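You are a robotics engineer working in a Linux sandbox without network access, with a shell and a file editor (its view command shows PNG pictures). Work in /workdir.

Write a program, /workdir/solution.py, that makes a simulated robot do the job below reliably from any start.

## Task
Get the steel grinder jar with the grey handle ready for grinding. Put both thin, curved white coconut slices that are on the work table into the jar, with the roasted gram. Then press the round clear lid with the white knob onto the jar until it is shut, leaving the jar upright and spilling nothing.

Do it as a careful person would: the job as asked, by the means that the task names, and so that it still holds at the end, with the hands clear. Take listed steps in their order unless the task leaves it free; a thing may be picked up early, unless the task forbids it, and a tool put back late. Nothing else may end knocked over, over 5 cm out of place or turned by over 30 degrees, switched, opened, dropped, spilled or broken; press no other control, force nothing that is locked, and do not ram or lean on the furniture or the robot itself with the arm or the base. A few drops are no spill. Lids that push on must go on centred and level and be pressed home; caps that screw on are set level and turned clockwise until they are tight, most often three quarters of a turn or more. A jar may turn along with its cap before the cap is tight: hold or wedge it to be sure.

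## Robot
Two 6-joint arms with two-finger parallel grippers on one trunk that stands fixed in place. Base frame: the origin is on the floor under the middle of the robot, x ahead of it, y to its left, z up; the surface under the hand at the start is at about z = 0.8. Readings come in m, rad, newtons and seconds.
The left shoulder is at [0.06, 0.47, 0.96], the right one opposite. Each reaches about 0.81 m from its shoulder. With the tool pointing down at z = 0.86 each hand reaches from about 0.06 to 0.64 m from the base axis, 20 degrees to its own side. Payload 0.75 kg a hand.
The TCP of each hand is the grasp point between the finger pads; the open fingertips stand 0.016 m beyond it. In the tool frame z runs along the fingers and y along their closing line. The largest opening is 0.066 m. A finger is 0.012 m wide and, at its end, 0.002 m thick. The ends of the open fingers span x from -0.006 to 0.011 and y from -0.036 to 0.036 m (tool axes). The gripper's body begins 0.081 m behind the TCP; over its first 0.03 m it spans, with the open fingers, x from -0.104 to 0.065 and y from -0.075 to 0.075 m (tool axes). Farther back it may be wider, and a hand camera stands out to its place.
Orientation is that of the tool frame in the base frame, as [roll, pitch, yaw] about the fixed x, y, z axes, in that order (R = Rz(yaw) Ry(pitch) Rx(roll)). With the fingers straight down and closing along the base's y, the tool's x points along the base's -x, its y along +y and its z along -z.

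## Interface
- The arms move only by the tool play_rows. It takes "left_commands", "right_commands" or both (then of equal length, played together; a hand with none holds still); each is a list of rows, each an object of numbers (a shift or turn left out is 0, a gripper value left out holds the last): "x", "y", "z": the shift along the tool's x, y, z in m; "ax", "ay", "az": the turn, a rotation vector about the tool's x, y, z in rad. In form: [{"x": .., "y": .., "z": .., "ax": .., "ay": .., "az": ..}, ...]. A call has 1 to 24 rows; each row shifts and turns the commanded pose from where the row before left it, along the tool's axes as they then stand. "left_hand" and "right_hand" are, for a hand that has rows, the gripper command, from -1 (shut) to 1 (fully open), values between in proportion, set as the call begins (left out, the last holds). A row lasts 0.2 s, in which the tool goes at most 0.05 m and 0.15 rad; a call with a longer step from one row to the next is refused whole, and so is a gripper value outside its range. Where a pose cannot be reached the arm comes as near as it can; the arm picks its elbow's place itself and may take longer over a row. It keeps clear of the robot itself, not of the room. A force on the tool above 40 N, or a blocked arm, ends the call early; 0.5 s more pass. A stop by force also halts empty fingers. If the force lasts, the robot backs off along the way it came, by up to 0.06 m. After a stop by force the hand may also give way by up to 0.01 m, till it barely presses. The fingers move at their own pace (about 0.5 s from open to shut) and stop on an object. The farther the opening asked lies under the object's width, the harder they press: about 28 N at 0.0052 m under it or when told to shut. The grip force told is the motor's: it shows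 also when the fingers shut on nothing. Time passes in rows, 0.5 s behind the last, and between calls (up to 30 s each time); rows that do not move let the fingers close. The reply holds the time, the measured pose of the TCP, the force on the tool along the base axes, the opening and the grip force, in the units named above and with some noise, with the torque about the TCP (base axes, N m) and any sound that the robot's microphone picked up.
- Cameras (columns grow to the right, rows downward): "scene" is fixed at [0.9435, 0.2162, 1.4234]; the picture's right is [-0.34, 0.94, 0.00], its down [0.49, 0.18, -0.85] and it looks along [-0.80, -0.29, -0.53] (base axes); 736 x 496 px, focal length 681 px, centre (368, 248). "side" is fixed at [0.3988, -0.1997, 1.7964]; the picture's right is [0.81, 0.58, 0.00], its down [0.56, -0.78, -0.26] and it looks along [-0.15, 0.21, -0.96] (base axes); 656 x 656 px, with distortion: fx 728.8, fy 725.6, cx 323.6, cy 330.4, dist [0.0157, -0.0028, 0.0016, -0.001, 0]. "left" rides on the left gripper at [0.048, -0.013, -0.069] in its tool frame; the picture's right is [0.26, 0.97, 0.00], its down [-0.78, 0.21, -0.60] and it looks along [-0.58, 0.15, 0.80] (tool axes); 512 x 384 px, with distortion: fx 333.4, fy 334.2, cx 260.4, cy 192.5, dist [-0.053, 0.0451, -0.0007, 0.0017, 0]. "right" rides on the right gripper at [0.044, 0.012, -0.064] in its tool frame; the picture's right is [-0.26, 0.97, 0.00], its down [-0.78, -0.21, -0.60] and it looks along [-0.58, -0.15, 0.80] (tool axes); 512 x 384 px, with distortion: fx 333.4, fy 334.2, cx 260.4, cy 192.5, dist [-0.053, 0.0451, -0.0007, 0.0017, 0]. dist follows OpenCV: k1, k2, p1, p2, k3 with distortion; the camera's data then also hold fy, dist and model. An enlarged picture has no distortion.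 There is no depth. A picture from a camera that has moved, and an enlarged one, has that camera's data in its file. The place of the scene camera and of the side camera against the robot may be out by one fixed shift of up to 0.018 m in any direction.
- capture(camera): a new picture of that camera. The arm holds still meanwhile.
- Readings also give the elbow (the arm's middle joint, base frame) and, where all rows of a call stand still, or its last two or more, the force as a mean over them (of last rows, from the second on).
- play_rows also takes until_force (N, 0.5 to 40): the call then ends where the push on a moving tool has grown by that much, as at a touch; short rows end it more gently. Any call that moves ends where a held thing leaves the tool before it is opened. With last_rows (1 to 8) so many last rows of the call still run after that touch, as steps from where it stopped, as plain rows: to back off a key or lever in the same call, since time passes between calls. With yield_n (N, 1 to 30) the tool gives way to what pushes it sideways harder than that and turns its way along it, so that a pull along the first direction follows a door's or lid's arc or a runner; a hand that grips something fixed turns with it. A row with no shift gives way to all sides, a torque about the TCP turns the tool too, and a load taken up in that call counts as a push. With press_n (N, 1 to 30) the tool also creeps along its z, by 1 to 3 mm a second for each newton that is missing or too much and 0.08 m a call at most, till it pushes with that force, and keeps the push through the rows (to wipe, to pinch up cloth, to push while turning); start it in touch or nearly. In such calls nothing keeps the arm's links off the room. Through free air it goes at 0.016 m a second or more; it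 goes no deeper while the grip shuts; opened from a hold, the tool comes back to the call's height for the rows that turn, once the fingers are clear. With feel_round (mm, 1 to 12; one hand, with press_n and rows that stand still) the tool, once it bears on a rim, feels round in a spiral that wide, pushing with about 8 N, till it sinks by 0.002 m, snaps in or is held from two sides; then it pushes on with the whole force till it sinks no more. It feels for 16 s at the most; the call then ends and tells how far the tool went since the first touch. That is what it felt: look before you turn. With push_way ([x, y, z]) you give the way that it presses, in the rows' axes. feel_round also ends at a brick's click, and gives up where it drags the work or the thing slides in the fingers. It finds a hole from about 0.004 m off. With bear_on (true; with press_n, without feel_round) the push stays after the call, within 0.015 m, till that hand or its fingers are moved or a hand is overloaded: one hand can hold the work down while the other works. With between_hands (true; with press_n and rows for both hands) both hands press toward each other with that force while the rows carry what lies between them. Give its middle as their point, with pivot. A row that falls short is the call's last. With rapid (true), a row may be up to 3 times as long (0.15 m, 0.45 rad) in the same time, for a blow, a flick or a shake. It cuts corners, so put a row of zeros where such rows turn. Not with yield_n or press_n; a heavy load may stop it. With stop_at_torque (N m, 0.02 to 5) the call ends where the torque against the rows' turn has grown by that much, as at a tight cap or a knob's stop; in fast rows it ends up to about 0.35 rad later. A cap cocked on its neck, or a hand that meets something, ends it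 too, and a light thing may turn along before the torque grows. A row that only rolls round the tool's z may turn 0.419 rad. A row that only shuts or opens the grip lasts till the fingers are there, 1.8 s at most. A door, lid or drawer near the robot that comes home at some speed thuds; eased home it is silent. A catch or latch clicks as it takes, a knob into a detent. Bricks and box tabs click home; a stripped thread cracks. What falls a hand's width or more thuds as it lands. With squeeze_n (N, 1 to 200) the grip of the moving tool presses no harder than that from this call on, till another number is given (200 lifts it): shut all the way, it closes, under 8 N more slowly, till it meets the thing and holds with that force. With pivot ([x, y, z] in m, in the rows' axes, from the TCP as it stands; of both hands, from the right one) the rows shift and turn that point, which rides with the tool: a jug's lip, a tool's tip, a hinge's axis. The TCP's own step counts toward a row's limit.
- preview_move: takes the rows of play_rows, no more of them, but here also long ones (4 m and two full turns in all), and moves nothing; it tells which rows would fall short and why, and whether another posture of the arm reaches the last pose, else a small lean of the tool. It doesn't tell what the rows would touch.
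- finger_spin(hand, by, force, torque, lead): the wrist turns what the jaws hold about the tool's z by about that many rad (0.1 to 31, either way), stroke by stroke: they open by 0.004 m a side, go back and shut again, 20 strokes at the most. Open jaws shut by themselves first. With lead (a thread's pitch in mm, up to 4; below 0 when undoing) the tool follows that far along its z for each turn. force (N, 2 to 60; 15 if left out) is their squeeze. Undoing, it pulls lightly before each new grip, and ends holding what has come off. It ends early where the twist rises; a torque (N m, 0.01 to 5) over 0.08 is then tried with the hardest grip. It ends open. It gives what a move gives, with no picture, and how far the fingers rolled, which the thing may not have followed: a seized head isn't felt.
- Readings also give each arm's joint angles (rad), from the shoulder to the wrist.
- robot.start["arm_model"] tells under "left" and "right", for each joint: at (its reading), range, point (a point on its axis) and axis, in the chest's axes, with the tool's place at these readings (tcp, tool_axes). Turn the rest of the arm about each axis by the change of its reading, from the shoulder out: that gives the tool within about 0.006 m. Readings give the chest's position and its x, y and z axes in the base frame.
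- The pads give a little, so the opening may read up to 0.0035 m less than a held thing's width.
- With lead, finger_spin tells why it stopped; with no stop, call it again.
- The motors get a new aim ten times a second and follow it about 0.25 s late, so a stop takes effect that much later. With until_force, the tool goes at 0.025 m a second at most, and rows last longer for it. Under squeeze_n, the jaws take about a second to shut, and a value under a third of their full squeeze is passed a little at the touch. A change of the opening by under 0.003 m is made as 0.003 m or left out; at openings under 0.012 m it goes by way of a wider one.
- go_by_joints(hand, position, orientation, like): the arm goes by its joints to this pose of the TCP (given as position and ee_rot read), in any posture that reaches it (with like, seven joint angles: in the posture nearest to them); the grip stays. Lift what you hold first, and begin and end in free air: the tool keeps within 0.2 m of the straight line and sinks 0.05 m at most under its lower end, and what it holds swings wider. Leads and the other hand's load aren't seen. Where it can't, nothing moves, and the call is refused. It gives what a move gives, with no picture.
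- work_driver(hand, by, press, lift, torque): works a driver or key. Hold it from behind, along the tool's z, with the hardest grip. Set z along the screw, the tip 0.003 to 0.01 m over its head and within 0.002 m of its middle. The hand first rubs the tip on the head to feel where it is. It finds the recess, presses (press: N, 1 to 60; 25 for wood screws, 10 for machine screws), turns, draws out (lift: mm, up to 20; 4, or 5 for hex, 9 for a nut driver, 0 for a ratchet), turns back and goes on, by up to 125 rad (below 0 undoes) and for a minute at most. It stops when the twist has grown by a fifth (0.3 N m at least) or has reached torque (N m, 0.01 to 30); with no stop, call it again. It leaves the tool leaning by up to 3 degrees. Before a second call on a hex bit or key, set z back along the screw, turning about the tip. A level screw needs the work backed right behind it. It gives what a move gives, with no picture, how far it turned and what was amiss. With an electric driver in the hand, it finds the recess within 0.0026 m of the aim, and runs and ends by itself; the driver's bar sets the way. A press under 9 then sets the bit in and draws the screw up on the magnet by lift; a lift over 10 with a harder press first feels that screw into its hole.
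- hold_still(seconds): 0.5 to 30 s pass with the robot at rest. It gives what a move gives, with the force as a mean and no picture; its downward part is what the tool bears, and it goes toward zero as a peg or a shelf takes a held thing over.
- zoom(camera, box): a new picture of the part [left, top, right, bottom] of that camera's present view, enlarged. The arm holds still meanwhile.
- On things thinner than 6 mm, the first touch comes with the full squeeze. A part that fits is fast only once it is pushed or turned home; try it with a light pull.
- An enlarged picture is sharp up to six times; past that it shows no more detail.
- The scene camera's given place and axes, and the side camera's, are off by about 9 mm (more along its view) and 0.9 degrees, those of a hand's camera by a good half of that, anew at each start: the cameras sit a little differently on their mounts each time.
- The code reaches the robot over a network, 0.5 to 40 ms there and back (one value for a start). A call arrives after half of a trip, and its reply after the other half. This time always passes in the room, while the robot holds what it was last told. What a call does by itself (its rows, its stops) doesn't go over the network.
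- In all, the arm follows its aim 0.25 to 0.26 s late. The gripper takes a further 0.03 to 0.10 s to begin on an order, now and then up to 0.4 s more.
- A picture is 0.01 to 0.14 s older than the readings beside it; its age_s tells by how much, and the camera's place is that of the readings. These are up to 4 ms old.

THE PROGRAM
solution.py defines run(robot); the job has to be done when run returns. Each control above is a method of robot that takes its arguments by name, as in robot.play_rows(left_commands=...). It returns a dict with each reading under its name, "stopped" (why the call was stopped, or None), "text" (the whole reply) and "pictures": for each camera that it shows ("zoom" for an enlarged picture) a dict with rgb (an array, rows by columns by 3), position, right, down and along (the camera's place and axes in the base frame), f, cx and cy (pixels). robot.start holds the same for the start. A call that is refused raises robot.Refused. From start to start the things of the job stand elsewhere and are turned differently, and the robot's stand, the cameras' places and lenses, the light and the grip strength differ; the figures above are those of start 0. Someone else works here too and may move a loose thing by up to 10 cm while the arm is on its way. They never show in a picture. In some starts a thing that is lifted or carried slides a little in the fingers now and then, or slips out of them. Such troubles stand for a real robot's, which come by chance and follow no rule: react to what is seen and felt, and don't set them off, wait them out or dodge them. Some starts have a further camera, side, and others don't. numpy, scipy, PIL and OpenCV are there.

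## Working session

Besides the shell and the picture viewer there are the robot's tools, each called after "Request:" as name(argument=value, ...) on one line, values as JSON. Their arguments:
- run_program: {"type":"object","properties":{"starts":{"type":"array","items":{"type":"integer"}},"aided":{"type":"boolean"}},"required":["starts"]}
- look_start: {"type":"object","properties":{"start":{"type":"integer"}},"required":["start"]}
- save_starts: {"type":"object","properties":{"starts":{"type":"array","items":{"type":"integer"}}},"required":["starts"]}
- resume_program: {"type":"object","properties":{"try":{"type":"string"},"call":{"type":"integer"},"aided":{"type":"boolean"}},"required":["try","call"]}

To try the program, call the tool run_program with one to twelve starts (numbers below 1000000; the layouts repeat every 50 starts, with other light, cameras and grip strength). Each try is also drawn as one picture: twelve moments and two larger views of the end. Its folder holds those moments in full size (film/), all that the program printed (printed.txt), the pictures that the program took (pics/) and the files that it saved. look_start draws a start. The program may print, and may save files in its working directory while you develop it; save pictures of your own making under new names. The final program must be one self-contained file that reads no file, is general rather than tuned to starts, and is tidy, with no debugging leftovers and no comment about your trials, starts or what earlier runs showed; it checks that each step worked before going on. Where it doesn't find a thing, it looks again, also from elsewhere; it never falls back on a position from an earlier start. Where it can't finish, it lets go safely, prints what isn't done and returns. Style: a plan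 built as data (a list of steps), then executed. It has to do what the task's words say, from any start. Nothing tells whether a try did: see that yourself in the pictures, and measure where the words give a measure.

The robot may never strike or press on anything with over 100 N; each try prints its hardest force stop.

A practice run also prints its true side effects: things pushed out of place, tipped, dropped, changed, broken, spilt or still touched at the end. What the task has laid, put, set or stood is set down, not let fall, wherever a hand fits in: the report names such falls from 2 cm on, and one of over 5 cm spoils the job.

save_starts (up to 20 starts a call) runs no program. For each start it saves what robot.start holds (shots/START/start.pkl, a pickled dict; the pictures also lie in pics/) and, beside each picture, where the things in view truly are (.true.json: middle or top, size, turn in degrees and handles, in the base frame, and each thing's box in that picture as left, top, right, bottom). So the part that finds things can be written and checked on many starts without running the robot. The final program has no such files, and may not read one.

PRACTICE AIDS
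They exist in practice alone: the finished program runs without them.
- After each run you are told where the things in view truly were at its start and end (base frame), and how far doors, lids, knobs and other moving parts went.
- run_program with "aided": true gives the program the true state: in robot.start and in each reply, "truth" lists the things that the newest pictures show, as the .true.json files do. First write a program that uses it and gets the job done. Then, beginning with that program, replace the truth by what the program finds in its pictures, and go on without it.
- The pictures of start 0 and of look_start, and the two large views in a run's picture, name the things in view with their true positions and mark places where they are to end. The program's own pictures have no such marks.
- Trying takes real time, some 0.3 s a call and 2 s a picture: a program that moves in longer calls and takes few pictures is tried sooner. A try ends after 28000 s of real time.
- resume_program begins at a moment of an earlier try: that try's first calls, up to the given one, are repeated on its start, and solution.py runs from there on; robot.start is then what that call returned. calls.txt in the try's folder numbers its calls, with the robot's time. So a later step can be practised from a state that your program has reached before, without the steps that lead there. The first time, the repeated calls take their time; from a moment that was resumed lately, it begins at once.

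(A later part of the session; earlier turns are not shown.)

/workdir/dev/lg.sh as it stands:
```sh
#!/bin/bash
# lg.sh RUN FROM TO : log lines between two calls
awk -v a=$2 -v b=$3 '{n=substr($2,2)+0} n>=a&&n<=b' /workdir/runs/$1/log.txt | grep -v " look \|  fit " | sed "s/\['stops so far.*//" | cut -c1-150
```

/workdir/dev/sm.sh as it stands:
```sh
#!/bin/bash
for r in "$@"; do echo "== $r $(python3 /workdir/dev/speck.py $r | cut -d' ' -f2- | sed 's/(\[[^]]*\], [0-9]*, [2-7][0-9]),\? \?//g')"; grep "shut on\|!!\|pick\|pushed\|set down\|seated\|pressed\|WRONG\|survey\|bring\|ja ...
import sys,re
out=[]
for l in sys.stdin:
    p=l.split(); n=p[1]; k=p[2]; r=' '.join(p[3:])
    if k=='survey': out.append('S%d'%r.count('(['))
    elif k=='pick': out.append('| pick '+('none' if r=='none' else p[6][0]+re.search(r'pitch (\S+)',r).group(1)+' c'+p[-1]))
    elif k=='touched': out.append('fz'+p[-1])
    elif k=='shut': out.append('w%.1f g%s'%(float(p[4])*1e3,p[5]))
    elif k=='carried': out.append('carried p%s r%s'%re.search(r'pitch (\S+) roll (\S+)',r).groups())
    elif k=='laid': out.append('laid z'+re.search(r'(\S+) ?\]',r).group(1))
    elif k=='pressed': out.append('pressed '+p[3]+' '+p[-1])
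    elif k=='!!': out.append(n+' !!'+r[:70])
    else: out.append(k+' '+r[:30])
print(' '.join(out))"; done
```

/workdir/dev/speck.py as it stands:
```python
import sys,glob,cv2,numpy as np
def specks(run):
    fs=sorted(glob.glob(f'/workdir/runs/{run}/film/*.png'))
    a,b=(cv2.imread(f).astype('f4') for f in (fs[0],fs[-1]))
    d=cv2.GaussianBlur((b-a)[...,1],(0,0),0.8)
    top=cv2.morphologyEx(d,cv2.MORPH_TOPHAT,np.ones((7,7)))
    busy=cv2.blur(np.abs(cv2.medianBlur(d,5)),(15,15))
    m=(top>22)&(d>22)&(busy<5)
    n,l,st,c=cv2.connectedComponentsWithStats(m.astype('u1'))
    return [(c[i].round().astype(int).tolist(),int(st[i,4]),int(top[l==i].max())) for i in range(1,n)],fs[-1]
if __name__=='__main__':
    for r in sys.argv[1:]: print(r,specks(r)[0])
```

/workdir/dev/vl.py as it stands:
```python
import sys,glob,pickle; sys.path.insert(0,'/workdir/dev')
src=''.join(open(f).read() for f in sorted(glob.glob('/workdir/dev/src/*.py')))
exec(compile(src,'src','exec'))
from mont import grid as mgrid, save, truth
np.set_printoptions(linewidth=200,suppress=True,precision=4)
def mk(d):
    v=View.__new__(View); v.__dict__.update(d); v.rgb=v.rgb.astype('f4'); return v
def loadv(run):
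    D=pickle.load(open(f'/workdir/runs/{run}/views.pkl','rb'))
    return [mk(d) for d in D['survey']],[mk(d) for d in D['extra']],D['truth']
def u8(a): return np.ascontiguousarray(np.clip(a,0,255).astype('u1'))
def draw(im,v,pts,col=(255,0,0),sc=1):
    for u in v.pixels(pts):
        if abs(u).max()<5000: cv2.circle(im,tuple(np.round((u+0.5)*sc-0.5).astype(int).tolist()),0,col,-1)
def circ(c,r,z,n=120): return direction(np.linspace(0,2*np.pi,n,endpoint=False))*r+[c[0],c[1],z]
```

View /workdir/dev/a.png

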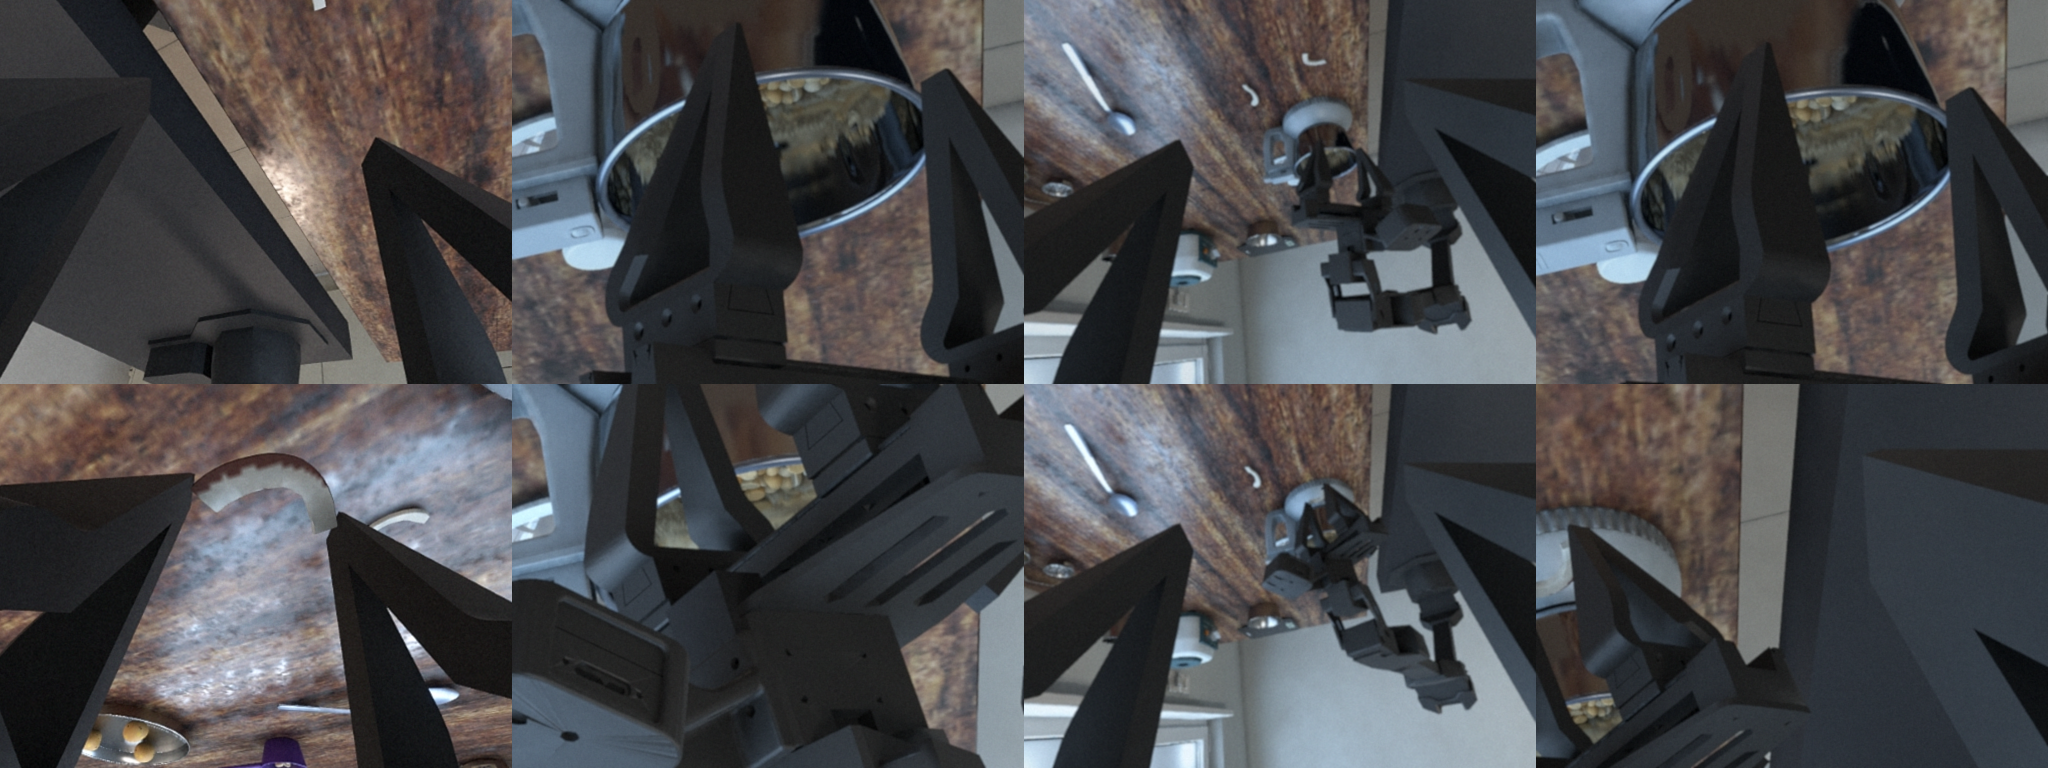

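```bash
cd /workdir; dev/sm.sh 050_start0; ls runs/050_start0; cat runs/050_start0/printed.txt | tail -30; grep "truth coconut" runs/050_start0/log.txt | awk '{print $1,$2,$5,$6,$7,$8,$9,$10,$11,$12}' | awk '{k=$3; s[k]=s[k]" | "$2" "$4$5" "$6" "$7" "$8" "$9} END{for(k in s) print k, s[k] "\n"}' | cut -c1-5000
```

```text
== 050_start0 []
S2 | pick r0 c0.7 fz4.63 w42.5 g5.6 carried p0 r0 #72 !!DROP r 0.08 [('52', 0.283, np.float64(0.803)), ('43', 0.099, np.float6 S2 | pick r10 c5.2 fz6.52 w42.2 g5.2 carried p10 r0 #151 !!DROP r 0.081 [('52', 0.283, np.float64(0.803)), ('43', 0.093, np.float S2 | pick none fz5.28 pushed  S2 | pick none fz3.6 pushed  S2 | pick none fz4.35 pushed  S2 | pick r10 c4.8 fz3.65 w42.5 g5.0 carried p10 r0 laid z86.1 | pick r0 c0.0 fz5.12 w6.7 g19.7 carried p0 r0 #519 !!DROP r 0.057 [('52', 0.087, np.float64(0.803)), ('43', 0.029, np.float S1 | pick none fz3.42 pushed  S1 | pick r0 c5.2 fz3.8 w9.6 g12.2 carried p0 r-10 #701 !!DROP r 0.083 [('52', 0.106, np.float64(0.803)), ('43', 0.029, np.float S1 | pick none fz3.43 pushed  S1 | pick none fz3.02 pushed  S1 | pick r0 c2.3 fz3.63 w7.0 g6.0 carried p0 r10 laid z84.7 | pick l0 c0.0 bring 0.3s True seated True pressed True -4.5]
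calls.txt
film
film.png
log.txt
pics
printed.txt
solution.py
views.pkl
put the first slice into the jar: test drop
put the first slice into the jar: test drop
put the second slice into the jar: test drop
put the second slice into the jar: test drop
Done: both slices are in the jar and its lid is shut.
slice0.043  | #0 [0.281 -0.123 0.803] 8 107.0 | #61 [0.281 -0.123 0.803] 7 108.0 | #62 [0.278 -0.125 0.809] 6 108.0 | #63 [0.28 -0.123 0.817] 7 108.0 | #64 [0.28 -0.124 0.845] 7 108.0 | #65 [0.353 -0.114 0.849] 7 153.0 | #66 [0.355 -0.118 0.909] 6 153.0 | #69 [0.338 -0.054 0.919] 8 153.0 | #70 [0.336 -0.051 0.915] 7 153.0 | #71 [0.298 -0.067 0.801] 172 127.0 | #140 [0.299 -0.066 0.801] 172 128.0 | #141 [0.295 -0.07 0.803] 172 128.0 | #142 [0.299 -0.066 0.817] 170 128.0 | #143 [0.299 -0.067 0.93 ] 171 | #144 [0.32 -0.114 0.934] 170 93.0 | #145 [0.322 -0.115 0.915] 170 92.0 | #148 [0.321 -0.056 0.911] 171 92.0 | #149 [0.321 -0.052 0.912] 171 92.0 | #150 [0.267 -0.048 0.801] 172 18.0 | #229 [0.274 -0.057 0.802] 175 15.0 | #230 [0.276 -0.06 0.803] 170 13.0 | #231 [0.277 -0.059 0.801] 172 10.0 | #312 [0.282 -0.063 0.802] 175 15.0 | #313 [0.285 -0.067 0.802] 176 14.0 | #314 [0.287 -0.068 0.801] 172 12.0 | #394 [0.288 -0.069 0.801] 173 12.0 | #395 [0.29 -0.072 0.802] 176 10.0 | #396 [0.291 -0.075 0.802] 175 5.0 | #397 [0.291 -0.074 0.801] 172 6.0 | #465 [0.291 -0.075 0.802] 172 7.0 | #466 [0.289 -0.078 0.808] 171 7.0 | #467 [0.291 -0.076 0.816] 172 7.0 | #468 [0.291 -0.076 0.931] 172 7.0 | #469 [0.356 -0.116 0.936] 172 1.0 | #470 [0.357 -0.115 0.914] 172 1.0 | #473 [0.335 -0.048 0.91 ] 171 | #474 [0.337 -0.041 0.914] 172 1.0 | #475 [0.335 -0.045 0.913] 172 1.0 | #476 [0.331 -0.028 0.913] 172 1.0 | #477 [0.326 -0.008 0.913] 172 1.0 | #478 [0.327 -0.006 0.904] 172 1.0 | #479 [0.3170.023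 0.879] 172 1.0  | #480 [0.3180.027 0.876] 172 1.0  | #481 [0.3170.025 0.871] 172 1.0  | #482 [0.3280.003 0.859] 175 18.0  | #518 [0.3280.003 0.859] 176 18.0  | #562 [0.3280.003 0.858] 176 18.0  | #598 [0.3280.003 0.858] 177 17.0  | #666 [0.3280.003 0.858] 178 17.0  | #1029 [0.3280.003 0.858] 177 16.0 

slice0.052  | #0 [0.488 -0.195 0.803] 34 -31.0 | #508 [0.487 -0.197 0.804] 10 -30.0 | #509 [0.483 -0.2 0.808] 9 -30.0 | #510 [0.488 -0.197 0.819] 8 -30.0 | #511 [0.487 -0.198 0.848] 8 -30.0 | #512 [0.396 -0.097 0.851] 8 23.0 | #513 [0.39 -0.096 0.921] 9 24.0 | #516 [0.353 -0.03 0.931] 9 24.0 | #517 [0.346 -0.019 0.925] 10 24.0 | #518 [0.373 -0.037 0.803] 154 48.0 | #606 [0.37 -0.04 0.803] 167 42.0 | #607 [0.368 -0.052 0.803] 167 51.0 | #608 [0.356 -0.061 0.803] 167 51.0 | #609 [0.348 -0.068 0.803] 167 50.0 | #610 [0.338 -0.077 0.803] 154 50.0 | #611 [0.328 -0.087 0.803] 161 50.0 | #612 [0.319 -0.097 0.803] 164 51.0 | #613 [0.317 -0.103 0.803] 168 52.0 | #614 [0.317 -0.103 0.803] 167 52.0 | #688 [0.316 -0.097 0.804] 154 67.0 | #689 [0.315 -0.101 0.808] 154 67.0 | #690 [0.317 -0.098 0.817] 154 66.0 | #691 [0.317 -0.097 0.847] 154 66.0 | #692 [0.298 -0.097 0.851] 153 136.0 | #693 [0.308 -0.133 0.853] 154 -104.0 | #694 [0.319 -0.135 0.851] 154 -75.0 | #695 [0.318 -0.135 0.923] 163 -75.0 | #698 [0.316 -0.073 0.923] 164 -75.0 | #699 [0.317 -0.072 0.923] 164 -75.0 | #700 [0.298 -0.074 0.803] 15 88.0 | #787 [0.301 -0.074 0.803] 15 88.0 | #788 [0.314 -0.075 0.804] 9 93.0 | #789 [0.322 -0.078 0.804] 11 111.0 | #790 [0.326 -0.082 0.803] 34 135.0 | #791 [0.33 -0.084 0.803] 23 151.0 | #792 [0.331 -0.083 0.803] 15 157.0 | #880 [0.331 -0.084 0.803] 15 160.0 | #881 [0.332 -0.097 0.803] 15 166.0 | #882 [0.332 -0.105 0.803] 15 166.0 | #883 [0.332 -0.112 0.803] 14 165.0 | #884 [0.333 -0.119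 0.803] 16 164.0 | #885 [0.333 -0.122 0.803] 21 164.0 | #886 [0.333 -0.123 0.803] 34 164.0 | #960 [0.333 -0.122 0.803] 24 163.0 | #961 [0.33 -0.125 0.809] 23 163.0 | #962 [0.334 -0.121 0.819] 25 163.0 | #963 [0.333 -0.123 0.845] 25 163.0 | #964 [0.32 -0.121 0.849] 25 100.0 | #965 [0.316 -0.124 0.924] 33 99.0 | #968 [0.316 -0.051 0.923] 34 100.0 | #969 [0.315 -0.049 0.923] 33 100.0 | #970 [0.316 -0.03 0.923] 33 100.0 | #971 [0.3160.006 0.923] 33 100.0  | #972 [0.3160.009 0.906] 34 100.0  | #973 [0.3270.03 0.879] 33 99.0  | #974 [0.330.035 0.876] 34 100.0  | #975 [0.3290.033 0.872] 33 99.0  | #976 [0.3280.034 0.86 ] 47 89.0 | #977 [0.3280.034 0.86 ] 45 89.0 | #978 [0.3280.034 0.86 ] 42 89.0 | #979 [0.3290.034 0.86 ] 37 89.0 | #1001 [0.3290.034 0.859] 37 88.0  | #1026 [0.3290.034 0.859] 38 86.0  | #1029 [0.330.034 0.859] 38 86.0  | #1033 [0.330.034 0.859] 39 86.0  | #1034 [0.330.034 0.859] 38 86.0 
```

```bash
cd /workdir; for s in 0 3 6 12 26; do echo "== $s"; grep "jar spindle" runs/050_start$s/log.txt | tail -1; python3 - <<E
import re
L=open('runs/050_start$s/log.txt').read().split('\n')
last={}
for l in L:
    m=re.match(r'\s*(\S+) (#\d+)\s+truth coconut slice(\S+) \[(.*)\] (\S+) (\S+)',l)
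    if m:
        k=m.group(3); c=[float(x) for x in m.group(4).split()]
        if k in last and last[k][2]-c[2]>0.011 and (c[2]<.806 or (.85<c[2]<.864 and last[k][2]>.866)): print(m.group(2),k,last[k],'->',c,'tilt',m.group(5))
        last[k]=c
print('final',last)
E
done; dev/sm.sh 049_start{16,2,21,24,25,28,4} | cut -c1-700
```

```text
== 0
2148.6 #1029       truth jar spindle [0.318 0.031 0.831] None None
#71 0.043 [0.336, -0.051, 0.915] -> [0.298, -0.067, 0.801] tilt 172
#150 0.043 [0.321, -0.052, 0.912] -> [0.267, -0.048, 0.801] tilt 172
#482 0.043 [0.317, 0.025, 0.871] -> [0.328, 0.003, 0.859] tilt 175
#518 0.052 [0.346, -0.019, 0.925] -> [0.373, -0.037, 0.803] tilt 154
#700 0.052 [0.317, -0.072, 0.923] -> [0.298, -0.074, 0.803] tilt 15
#976 0.052 [0.329, 0.033, 0.872] -> [0.328, 0.034, 0.86] tilt 47
final {'0.052': [0.33, 0.034, 0.859], '0.043': [0.328, 0.003, 0.858]}
== 3
1756.7 #845       truth jar spindle [0.322 0.044 0.831] None None
#72 0.052 [0.353, -0.012, 0.926] -> [0.352, -0.083, 0.803] tilt 154
#151 0.052 [0.35, -0.018, 0.927] -> [0.473, -0.049, 0.803] tilt 154
#238 0.043 [0.325, 0.039, 0.875] -> [0.328, 0.045, 0.858] tilt 165
#374 0.052 [0.341, -0.019, 0.921] -> [0.356, -0.039, 0.803] tilt 154
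#742 0.052 [0.347, -0.006, 0.925] -> [0.357, 0.043, 0.862] tilt 125
final {'0.052': [0.354, 0.044, 0.856], '0.043': [0.324, 0.048, 0.857]}
== 6
1612.8 #769       truth jar spindle [0.359 0.052 0.831] None None
#74 0.052 [0.385, -0.025, 0.927] -> [0.351, -0.082, 0.803] tilt 15
#153 0.052 [0.366, -0.017, 0.924] -> [0.391, -0.151, 0.803] tilt 15
#238 0.052 [0.376, 0.057, 0.872] -> [0.376, 0.057, 0.86] tilt 19
#276 0.043 [0.379, -0.016, 0.915] -> [0.419, -0.024, 0.801] tilt 172
#544 0.043 [0.358, -0.012, 0.915] -> [0.328, -0.168, 0.803] tilt 8
#715 0.043 [0.364, 0.058, 0.873] -> [0.366, 0.058, 0.858] tilt 116
final {'0.052': [0.379, 0.062, 0.859], '0.043': [0.367, 0.06, 0.858]}
== 12
1580.7 #684       truth jar spindle [0.435 0.067 0.831] None None
#72 0.043 [0.396, -0.002, 0.92] -> [0.403, 0.001, 0.803] tilt 8
#243 0.052 [0.415, 0.007, 0.928] -> [0.339, -0.001, 0.803] tilt 34
final {'0.052': [0.421, 0.089, 0.859], '0.043': [0.401, 0.005, 0.803]}
== 26
2552.1 #1197       truth jar spindle [0.309 0.101 0.831] None None
#71 0.043 [0.311, 0.029, 0.916] -> [0.282, -0.098, 0.801] tilt 172
#145 0.043 [0.315, -0.046, 0.845] -> [0.294, -0.051, 0.803] tilt 8
#337 0.043 [0.307, -0.041, 0.895] -> [0.307, -0.042, 0.854] tilt 15
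#339 0.043 [0.298, -0.041, 0.849] -> [0.299, -0.041, 0.803] tilt 8
#641 0.052 [0.357, 0.029, 0.927] -> [0.368, 0.017, 0.803] tilt 154
#727 0.043 [0.314, 0.108, 0.872] -> [0.318, 0.118, 0.859] tilt 3
#864 0.052 [0.308, 0.014, 0.924] -> [0.315, 0.006, 0.803] tilt 154
#1046 0.052 [0.325, 0.036, 0.924] -> [0.318, -0.048, 0.803] tilt 167
#1144 0.052 [0.31, 0.121, 0.875] -> [0.313, 0.133, 0.863] tilt 10
final {'0.052': [0.313, 0.134, 0.862], '0.043': [0.317, 0.119, 0.858]}
== 049_start16 []
S2 | pick r0 c2.5 fz5.26 w42.9 g6.4 carried p10 r0 laid z86.1 | pick none fz4.46 pushed  S1 | pick r0 c0.2 fz4.95 w6.4 g7.4 carried p0 r-10 laid z84.7 | pick l0 c0.0 bring 0.4s True seated True pressed True 0.2]
== 049_start2 []
S2 | pick r0 c0.4 fz5.09 w6.9 g4.7 carried p0 r10 #74 !!lay_slice the right arm was stopped in row 5 (right hand): the held th S1 | pick none fz3.6 pushed  S1 | pick r0 c1.1 fz6.5 w42.0 g7.2 carried p10 r0 laid z84.1 | pick l-10 c0.7 bring 0.4s True seated True pressed True -9.5]
== 049_start21 []
S2 | pick r0 c0.6 fz4.05 w42.2 g5.1 carried p0 r0 set down S2 | pick l0 c0.1 fz3.71 w42.5 g5.9 carried p0 r0 laid z83. | pick r0 c0.5 fz3.22 w6.5 g7.9 carried p28 r20 laid z91.3 | pick l0 c0.0 bring 0.4s True seated True pressed True -3.4]
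== 049_start24 []
S2 | pick none fz3.46 pushed  S2 | pick r0 c0.9 fz4.3 w42.9 g5.9 carried p0 r0 laid z83. | pick r0 c0.2 fz5.11 w7.0 g7.2 carried p0 r0 laid z83. | pick l-10 c0.5 bring 0.3s True seated True pressed True -2.6]
== 049_start25 []
S2 | pick r0 c4.2 fz5.65 w9.6 g8.3 #66 !!carry the right arm was stopped in row 4 (right hand): the held thing  S2 | pick none fz4.07 pushed  S2 | pick none fz3.45 pushed  S2 | pick r0 c0.6 fz3.8 w41.9 g6.7 carried p30 r0 laid z94.4 in jar: seen 0 true 1 WRONG in jar: seen 0 true 1 WRONG S1 | pick r0 c2.3 fz3.46 w6.4 g9.4 #414 !!carry the right arm was stopped in row 13 (right hand): the held thing in jar: seen 0 true 1 WRONG S1 | pick r0 c0.3 fz4.27 w6.1 g8.9 carried p29 r-10 laid z88.2 | pick l0 c0.0 bring 0.4s True seated True pressed True 3.5]
== 049_start28 []
S2 | pick none fz3.9 pushed  S2 | pick r0 c0.4 fz3.84 w42.6 g5.4 carried p10 r0 laid z85.7 | pick r0 c0.0 fz4.68 w7.2 g8.2 carried p0 r10 laid z84.7 | pick l0 c0.0 bring 0.3s True seated True pressed True 3.1]
== 049_start4 [([378, 218], 14, 123), ]
S2 | pick none fz3.5 pushed  S2 | pick r0 c3.8 fz4.75 w42.1 g6.9 carried p0 r0 laid z83. | pick r0 c1.2 fz4.76 w5.9 g8.7 carried p0 r0 laid z83. | pick l0 c0.0 bring 0.4s True seated True pressed True -4.2]
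```

```bash
cd /workdir; dev/lg.sh 050_start0 215 240; dev/lg.sh 050_start0 385 402
```

```text
 483.6 #215      r [259.2 -37.4 817.1] F [-3.  -3.5  8.6] w 0.0111 g 0.0  
 483.6 #215 lowered [-0.   1.   1.7  3.9  0.  -3. ]
 484.7 #216      r [259.4 -37.3 817.1] F [-0.8 -3.7 -0.1] w 0.0118 g 0.6  
 486.2 #217      r [259.4 -37.3 817.1] F [-0.21 -2.57  0.01] w 0.0118 g 0.1  
 487.8 #218      r [260.3 -35.7 818.5] F [-1.86 -3.32  5.28] w 0.0118 g 0.1  
 487.8 #218 touched [1.1 2.7 3.1] 5.28
 489.7 #219      r [256.9 -41.  821.4] F [ 0.7  3.  -9.2] w 0.0118 g 0.1  
 490.8 #220      r [259.6 -38.4 831.8] F [ 1.4  2.  -9.3] w 0.0118 g 0.0  
 492.4 #221      r [262.  -36.5 834. ] F [2.8 0.7 4.4] w 0.0118 g 0.0  
 493.7 #222      r [257.9 -38.8 830.6] F [-0.4  1.5  3.6] w 0.0118 g 0.1  
 494.6 #223      r [257.8 -40.  825.5] F [ -5.8 -10.8   4.3] w 0.0118 g 0.1  
 496.1 #224      r [260.4 -38.6 823.7] F [-3.3 -9.3  6.3] w 0.0118 g 0.0  
 497.4 #225      r [258.9 -35.5 822.6] F [0.6 2.6 3.9] w 0.0118 g 0.0  
 498.5 #226      r [259.  -39.  818.3] F [0.6 0.3 4.2] w 0.0118 g 0.1  
 498.5 #226 lowered [-0.2 -0.7 -1.4 -4.  -3.7  0.7]
 500.3 #227      r [257.7 -39.2 818.4] F [ 0.6  2.4 -7.7] w 0.0118 g 0.1  
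 502.2 #228      r [266.1 -49.7 819.1] F [ 7.3 12.7 -8.4] w 0.0118 g 0.1  
 503.9 #229      r [273.6 -61.2 819.6] F [ 10.1  11.7 -10.2] w 0.0118 g 0.0  
 503.9 #229       truth coconut slice0.043 [ 0.274 -0.057  0.802] 175 15.0
 505.7 #230      r [279.6 -73.7 820.3] F [  7.8  11.8 -10. ] w 0.0118 g 0.1  
 505.7 #230       truth coconut slice0.043 [ 0.276 -0.06   0.803] 170 13.0
 507.4 #231      r [286.9 -85.7 820. ] F [ 6.9 10.7 -9.8] w 0.0118 g 0.0  
 507.4 #231       truth coconut slice0.043 [ 0.277 -0.059  0.801] 172 10.0
 509.2 #232      r [293.  -98.8 818.7] F [  5.7   7.3 -10.3] w 0.0118 g 0.0  
 510.6 #233      r [ 301.4 -109.1  819.9] F [  8.9  10.  -10.3] w 0.0118 g 0.1  
 512.1 #234      r [ 306.1 -122.1  819.8] F [ 9.7  9.7 -8.7] w 0.0118 g 0.1  
 513.6 #235      r [ 315.1 -134.1  820. ] F [  7.7   8.7 -10.4] w 0.0118 g 0.0  
 518.0 #236      r [ 313.4 -136.1  891.2] F [ -2.2   0.7 -11. ] w 0.0118 g 0.0  
 521.9 #237      r [ 314.6 -134.9 1036.5] F [ 1.6  1.9 -9.6] w 0.0118 g 0.0  
 521.9 #237 pushed
 523.4 #238      l [ 261.1  251.6 1119.2] F [-0.8   0.51 -0.27] w 0.0659 g 0.1  
 525.0 #239      r [ 315.2 -134.4 1038.6] F [ 1.08  2.27 -7.79] w 0.0118 g 0.1  
 530.1 #240      r [ 261.3 -501.6 1074.3] F [ 4.6  1.2 -6.9] w 0.0118 g 0.1  
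 852.1 #385      r [277.7 -53.6 833.8] F [ 3.   5.3 -7.2] w 0.0118 g 0.1  
 853.6 #386      r [281.3 -53.7 833.9] F [-0.5 -0.9  5.8] w 0.0118 g 0.0  
 854.6 #387      r [277.4 -55.  830.2] F [-2.5 -2.   5.2] w 0.0118 g 0.1  
 855.7 #388      r [279.  -54.4 827.3] F [-2.  -1.8  5. ] w 0.0118 g 0.0  
 856.6 #389      r [280.8 -54.2 824.7] F [3.  1.7 4.5] w 0.0118 g 0.0  
 857.6 #390      r [279.4 -54.6 821.9] F [ 0.3 -1.2  5.5] w 0.0118 g 0.1  
 858.5 #391      r [278.3 -53.7 820.7] F [1.4 2.  5. ] w 0.0118 g 0.0  
 858.5 #391 lowered [-0.3  0.9  0.4  2.9 -1.   2.2]
 859.4 #392      r [277.  -55.7 818.8] F [-1.4  1.1  2.9] w 0.0118 g 0.0  
 861.2 #393      r [282.6 -63.2 817.6] F [ 7.9 14.1 -6.8] w 0.0118 g 0.1  
 862.7 #394      r [289.5 -71.2 821. ] F [ 7.2 12.3 -9.3] w 0.0118 g 0.0  
 862.7 #394       truth coconut slice0.043 [ 0.288 -0.069  0.801] 173 12.0
 864.4 #395      r [294.1 -80.7 821.1] F [ 8.2 11.7 -7.2] w 0.0118 g 0.1  
 864.4 #395       truth coconut slice0.043 [ 0.29  -0.072  0.802] 176 10.0
 865.8 #396      r [297.6 -89.8 819.2] F [ 9.6 13.2 -7.2] w 0.0118 g 0.1  
 865.8 #396       truth coconut slice0.043 [ 0.291 -0.075  0.802] 175 5.0
 867.5 #397      r [304.5 -97.2 821. ] F [ 8.3 10.4 -8.4] w 0.0118 g 0.1  
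 867.5 #397       truth coconut slice0.043 [ 0.291 -0.074  0.801] 172 6.0
 868.8 #398      r [ 309.4 -106.8  820.3] F [ 9.2 11.1 -8.7] w 0.0118 g 0.1  
 870.4 #399      r [ 312.7 -114.7  819.9] F [ 8.6 10.8 -8.4] w 0.0118 g 0.1  
 872.1 #400      r [ 318.9 -124.   820.8] F [ 9.4  9.9 -9.2] w 0.0118 g 0.1  
 875.4 #401      r [ 317.7 -126.7  884.1] F [ -0.2   0.7 -10.3] w 0.0118 g 0.1  
 878.8 #402      r [ 319.6 -124.9 1017.8] F [ 1.6  0.  -9.4] w 0.0118 g 0.1  
 878.8 #402 pushed
```

```bash
cd /workdir; grep "survey\|pick\|pushed\|!!" runs/050_start12/log.txt | cut -c1-220; grep "truth coconut slice0.043" runs/050_start12/log.txt | tail -8; cat dev/off.py; cat dev/off2.py; cat dev/off3.py
```

```text
 102.4 #38 survey 7.0s jar [432.   63.7] 14 lid [387.7 243.6 800. ] [([334.4, -125.6], [18.3, 46.9, 7.6], 0.61), ([449.7, -178.2], [42.4, 55.3, 8.3], 0.36)]
 102.4 #38 pick 0.2s open 0.066 right [ 321.7 -122.5  816. ] pitch 0 roll 0 twist 2.0 cost 0.4
 167.4 #73 !! DROP r 0.071 [('52', 0.243, np.float64(0.803)), ('43', 0.074, np.float64(0.803))]
 286.4 #118 survey 6.3s jar [432.   63.7] 14 lid [387.7 243.7 800. ] [([390.2, -8.4], [17.3, 38.4, 7.4], 0.65), ([449.8, -178.2], [41.6, 55.0, 8.2], 0.36)]
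 286.4 #118 pick none
 353.2 #160 pushed
 485.4 #210 survey 7.4s jar [431.7  63.6] 14 lid [387.7 243.7 800. ] [([449.9, -178.4], [40.3, 54.7, 8.3], 0.36)]
 485.4 #210 pick 1.1s open 0.022 right [ 450.1 -175.4  816. ] pitch 0 roll 0 twist 0.9 cost 0.1
 541.1 #244 !! DROP r 0.063 [('52', 0.118, np.float64(0.803)), ('43', 0.071, np.float64(0.803))]
 662.7 #291 survey 6.3s jar [431.9  63.6] 14 lid [387.7 243.6 800. ] [([389.3, -3.0], [17.8, 41.4, 6.9], 0.66), ([340.2, -7.5], [39.8, 56.2, 8.8], 0.35)]
 662.7 #291 pick none
 662.7 #291 pick none
 772.3 #329 survey 5.8s jar [432.   63.7] 14 lid [387.7 243.7 800. ] [([387.7, -2.4], [18.9, 37.0, 7.0], 0.67), ([340.3, -7.4], [40.3, 56.6, 8.9], 0.34)]
 772.3 #329 pick none
 772.3 #329 pick none
 900.9 #378 survey 6.7s jar [431.9  63.6] 14 lid [387.7 243.7 800. ] [([340.3, -7.4], [40.9, 56.7, 8.9], 0.35)]
 900.9 #378 pick none
 957.1 #416 pushed
1072.5 #458 survey 6.5s jar [431.9  63.6] 14 lid [387.7 243.6 800. ] [([389.1, -3.0], [17.7, 41.7, 6.9], 0.67), ([347.3, -14.0], [46.6, 54.2, 8.0], 0.43)]
1072.5 #458 pick none
1072.5 #458 pick none
1200.5 #505 survey 7.3s jar [431.7  63.6] 14 lid [387.7 243.7 800. ] [([347.2, -13.9], [48.6, 53.2, 8.3], 0.4)]
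1200.5 #505 pick none
1261.9 #550 pushed
1376.6 #592 survey 6.5s jar [431.9  63.6] 14 lid [387.7 243.6 800. ] [([388.7, -2.6], [17.8, 40.4, 6.8], 0.68), ([326.1, -52.2], [44.4, 53.8, 8.4], 0.39)]
1376.6 #592 pick none
1376.6 #592 pick none
1505.2 #640 survey 6.9s jar [431.7  63.7] 14 lid [387.7 243.7 800. ] [([326.3, -52.3], [46.5, 53.7, 8.6], 0.39)]
1505.2 #640 pick 1.1s open 0.022 right [323.7 -53.9 816. ] pitch 0 roll 0 twist 2.7 cost 0.4
1732.5 #746 survey 8.1s jar [432.   62.9] 14 lid [387.7 243.7 800. ] [([389.5, -3.3], [18.3, 41.4, 6.9], 0.68)]
1732.5 #746 pick none
1732.5 #746 pick none
1871.2 #798 survey 7.8s jar [432.  63.] 14 lid [387.7 243.7 800. ] []
2007.0 #851 survey 7.1s jar [432.1  62.9] 14 lid [387.7 243.7 800. ] [([389.1, -3.1], [17.8, 40.9, 7.0], 0.67)]
2007.0 #851 pick none
2007.0 #851 pick none
2144.2 #903 survey 7.0s jar [432.1  63. ] 16 lid [387.7 243.7 800. ] []
2279.7 #956 survey 7.3s jar [432.   62.9] 14 lid [387.7 243.7 800. ] [([389.6, -3.3], [18.6, 41.1, 6.9], 0.67)]
2279.7 #956 pick none
2279.7 #956 pick none
2417.4 #1008 survey 7.8s jar [431.9  63.1] 14 lid [387.7 243.7 800. ] []
2554.3 #1062 survey 7.7s jar [432.   63.1] 14 lid [387.7 243.7 800. ] [([389.5, -3.4], [17.8, 42.1, 7.0], 0.66)]
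2554.3 #1062 pick none
2554.3 #1062 pick none
2694.0 #1115 survey 7.8s jar [431.9  63. ] 16 lid [387.7 243.7 800. ] []
2829.5 #1167 survey 7.8s jar [432.   63.1] 14 lid [387.7 243.7 800. ] [([389.1, -3.1], [17.9, 40.9, 6.9], 0.67)]
2829.5 #1167 pick none
2829.5 #1167 pick none
2966.7 #1219 survey 7.3s jar [432.2  63. ] 16 lid [387.7 243.7 800. ] [([387.6, -2.3], [19.5, 37.1, 6.4], 0.68)]
2966.7 #1219 pick none
2966.7 #1219 pick none
3104.8 #1271 survey 7.9s jar [432.  63.] 16 lid [387.7 243.7 800. ] []
3240.2 #1323 survey 7.5s jar [432.  63.] 14 lid [387.7 243.6 800. ] [([389.5, -3.3], [18.3, 41.5, 6.9], 0.66)]
3240.2 #1323 pick none
3240.2 #1323 pick none
3377.6 #1375 survey 7.3s jar [432.  63.] 14 lid [387.7 243.7 800. ] []
 153.4 #65       truth coconut slice0.043 [ 0.356 -0.074  0.852] 8 -177.0
 155.6 #66       truth coconut slice0.043 [ 0.359 -0.067  0.85 ] 8 170.0
 160.3 #67       truth coconut slice0.043 [ 0.36  -0.065  0.918] 38 166.0
 163.4 #70       truth coconut slice0.043 [ 0.396 -0.005  0.922] 38 165.0
 164.3 #71       truth coconut slice0.043 [ 0.396 -0.002  0.92 ] 37 166.0
 165.9 #72       truth coconut slice0.043 [0.403 0.001 0.803] 8 -172.0
 336.6 #152       truth coconut slice0.043 [0.401 0.006 0.803] 8 173.0
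1580.7 #684       truth coconut slice0.043 [0.401 0.005 0.803] 8 173.0
exec(open('dev/vl.py').read())
from mont import load
import time,types
from multiprocessing import Pool
class R: pass
def mkjob(i):
    r=R(); r.start=load(i); job=Job(r); T=truth(i)
    g=lambda n:[t for t in T if t['name']==n]
    if not (g('jar spindle') and g('grinder jar') and g('grinder jar lid')): return None,None
    c=np.array(g('jar spindle')[0]['centre']); h=np.array(g('grinder jar')[0]['handles'][0])
    job.jar=frame(turn(UP*np.arctan2(*(h-c)[1::-1])),[*c[:2],TABLE]); job.lid=frame(position=[*g('grinder jar lid')[0]['centre'][:2],TABLE])
    job.table=types.SimpleNamespace(near_edge=0.215 if job.lid[0,3]<0.415 else 0.265)
    return job,g
def mkarc(c,f,tight):
    R0,L,sag=(0.0185,0.047,0.007) if tight else (0.039,0.056,0.005)
    m=np.array(c[:2])+sag*direction(f)[:2]
    return Slice(m-R0*direction(f)[:2],R0,f,L,0.008,0.7)
class Stop(Exception): pass
def chain(job,arc,depth=0):
    """text of the multi-stage plan"""
    if depth>3: return 'LOOP'
    arm,gr=job.choose_grasp(end_grasps(arc) if arc.tight else cross_grasps(arc))
    if arm is None:
        arm,p=job.choose_push(arc)
        if arm:
            sh=(p.way[-1]-p.pose)[:2,3]; sh=sh*(1-0.02/np.linalg.norm(sh))
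            return 'PUSH %s p%d r%d %s > '%(arm.name[0],round(np.degrees(p.pitch)),round(np.degrees(np.arcsin(p.pose[2,1]))),(sh*1e3).round())+chain(job,replace(arc,centre=arc.centre+sh),depth+1)
        arm,gr=job.choose_grasp(cross_grasps(arc))
        if arm is None: return 'NONE %s'%arc.middle.round(3)
    ld=gr.load; out=job.gateway(arm,gr.pose[:3,3])
    d=cheapest(arm,job.drops(arm,gr),job.jar,job.lid)
    if d is None:
        def stop(arm,pose): raise Stop(pose)
        job.carry=stop; arm.load=ld; arm.joints=arm.joints_for(gr.pose); job.other(arm).park=lambda:None
        try: job.set_down(arm)
        except Stop as e:
            arm.load=None; M=shifted(e.args[0],-UP*0.025)@np.linalg.inv(gr.pose)
            new=replace(arc,centre=place(M,np.r_[arc.centre,TABLE])[:2],facing=arc.facing+np.arctan2(M[1,0],M[0,0]))
            return '%s HANDOVER %s > '%(arm.name[0],new.middle[:2].round(2))+chain(job,new,depth+1)
        except Trouble: return 'NOSPOT'
    w=way_in(job.jar,d.pose,ld,out); top=place(d.way[0],FINGERTIP)-job.jar[:3,3]
    way = np.linspace(gr.pose[:3, 3], d.way[0][:3, 3], 20) * [1, 1, 0] + UP * (TABLE + 0.05)
    return '%s%s p%d>p%d r%d h%.0f in%.0f az%d d%.0f %s c%.0f'%(('T' if ld.width>.02 else 'TX') if arc.tight else 'G',arm.name[0],np.degrees(gr.pitch),round(np.degrees(d.pitch)),round(np.degrees(np.arcsin(d.pose[2,1]))),1e3*(place(d.pose,ld.points)[:,2].mean()+0.003-0.8585),
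       1e3*apart(place(w[0],FINGERTIP),job.jar[:3,3]),np.degrees(np.arctan2(top[1],top[0])),1e3*apart(arc.middle,top+job.jar[:3,3]),'low' if clearance(way,job.jar,job.lid)>0.025+np.linalg.norm(ld.points[:,:2],axis=1).max() else 'HIGH',d.cost)
def work(i):
    job,g=mkjob(i)
    if job is None: return '%d missing'%i
    out=[]; t0=time.time()
    for t in g('coconut slice'):
        out.append(chain(job,mkarc(t['centre'],np.radians(t['yaw'])+np.pi/2,t['size'][0]<0.047)))
    return '%d jar %s h%d e%.3f | '%(i,job.jar[:2,3].round(2),np.degrees(np.arctan2(job.jar[1,0],job.jar[0,0])),job.table.near_edge)+' | '.join(out)+' %.0fs'%(time.time()-t0)
if __name__=='__main__':
    cv2.setNumThreads(1)
    with Pool(2) as p:
        for l in p.imap(work,[int(a) for a in sys.argv[1:]] or range(30)): print(l,flush=True)
exec(open('dev/off.py').read().split("def work")[0])
def work(k):
    rnd=np.random.default_rng(k); 
    while True:
        i=int(rnd.integers(30)); job,g=mkjob(i)
        if job is None: continue
        t=g('coconut slice')[0]; out=job.gateway(job.arms[1],np.array(t['centre']))
        a=np.arctan2(out[1],out[0])+rnd.normal()*0.45; r=rnd.uniform(0.072,0.14)
        tight=rnd.random()<0.66
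        arc=mkarc(job.jar[:3,3]+r*direction(a),rnd.uniform(0,6.28),tight)
        if clearance(arc.outline,job.jar,job.lid)>0.0 and arc.outline[:,0].min()>job.table.near_edge: break
    return k,i,r,tight,chain(job,arc)
if __name__=='__main__':
    cv2.setNumThreads(1)
    with Pool(2) as p: R=p.map(work,range(int(sys.argv[1])))
    for k,i,r,t,c in sorted(R,key=lambda x:x[2]):
        if 'NONE' in c or 'LOOP' in c or len(sys.argv)>2: print(k,i,'r%.0f'%(r*1e3),'T' if t else 'G',c[:130])
    import collections
    print(collections.Counter((c.count('PUSH'),'NONE' in c or 'LOOP' in c) for *_,c in R))
exec(open('dev/off.py').read().split("def work")[0])
def case(k):
    rnd=np.random.default_rng(k)
    while True:
        i=int(rnd.integers(30)); job,g=mkjob(i)
        if job is None: continue
        job.jar=frame(turn(UP*(rnd.uniform(0,6.28) if rnd.random()<0.4 else 0))@job.jar[:3,:3],job.jar[:3,3]+np.r_[rnd.normal(size=2)*0.01,0])
        if clearance(place(job.lid,LID_BODY),job.jar)<0.002: continue
        job.table.near_edge+=rnd.normal()*0.003
        tight=rnd.random()<0.6
        c=job.lid[:2,3]+[rnd.uniform(-.17,.16),rnd.uniform(-.45,-.18)]
        arc=mkarc(c,rnd.uniform(0,6.28),tight)
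        if apart(c,job.jar[:3,3])>0.1 and clearance(arc.outline,job.jar,job.lid)>0.01 and c[0]>job.table.near_edge+0.01: return job,arc,i
def work(k):
    job,arc,i=case(k)
    return k,i,arc.middle[:2].round(3),round(apart(arc.middle,job.jar[:3,3]),3),round(arc.middle[0]-job.table.near_edge,3),arc.tight,chain(job,arc)
if __name__=='__main__':
    cv2.setNumThreads(1)
    with Pool(2) as p: R=p.map(work,range(int(sys.argv[1])),1)
    for *a,c in R:
        if 'NONE' in c or 'LOOP' in c or 'TX' in c or 'NOSPOT' in c or len(sys.argv)>2: print(*a,c[:150])
    import collections
    print(collections.Counter((c.count('PUSH'),c.count('HANDOVER'),'HIGH' in c,'NONE' in c or 'LOOP' in c) for *_,c in R))
```

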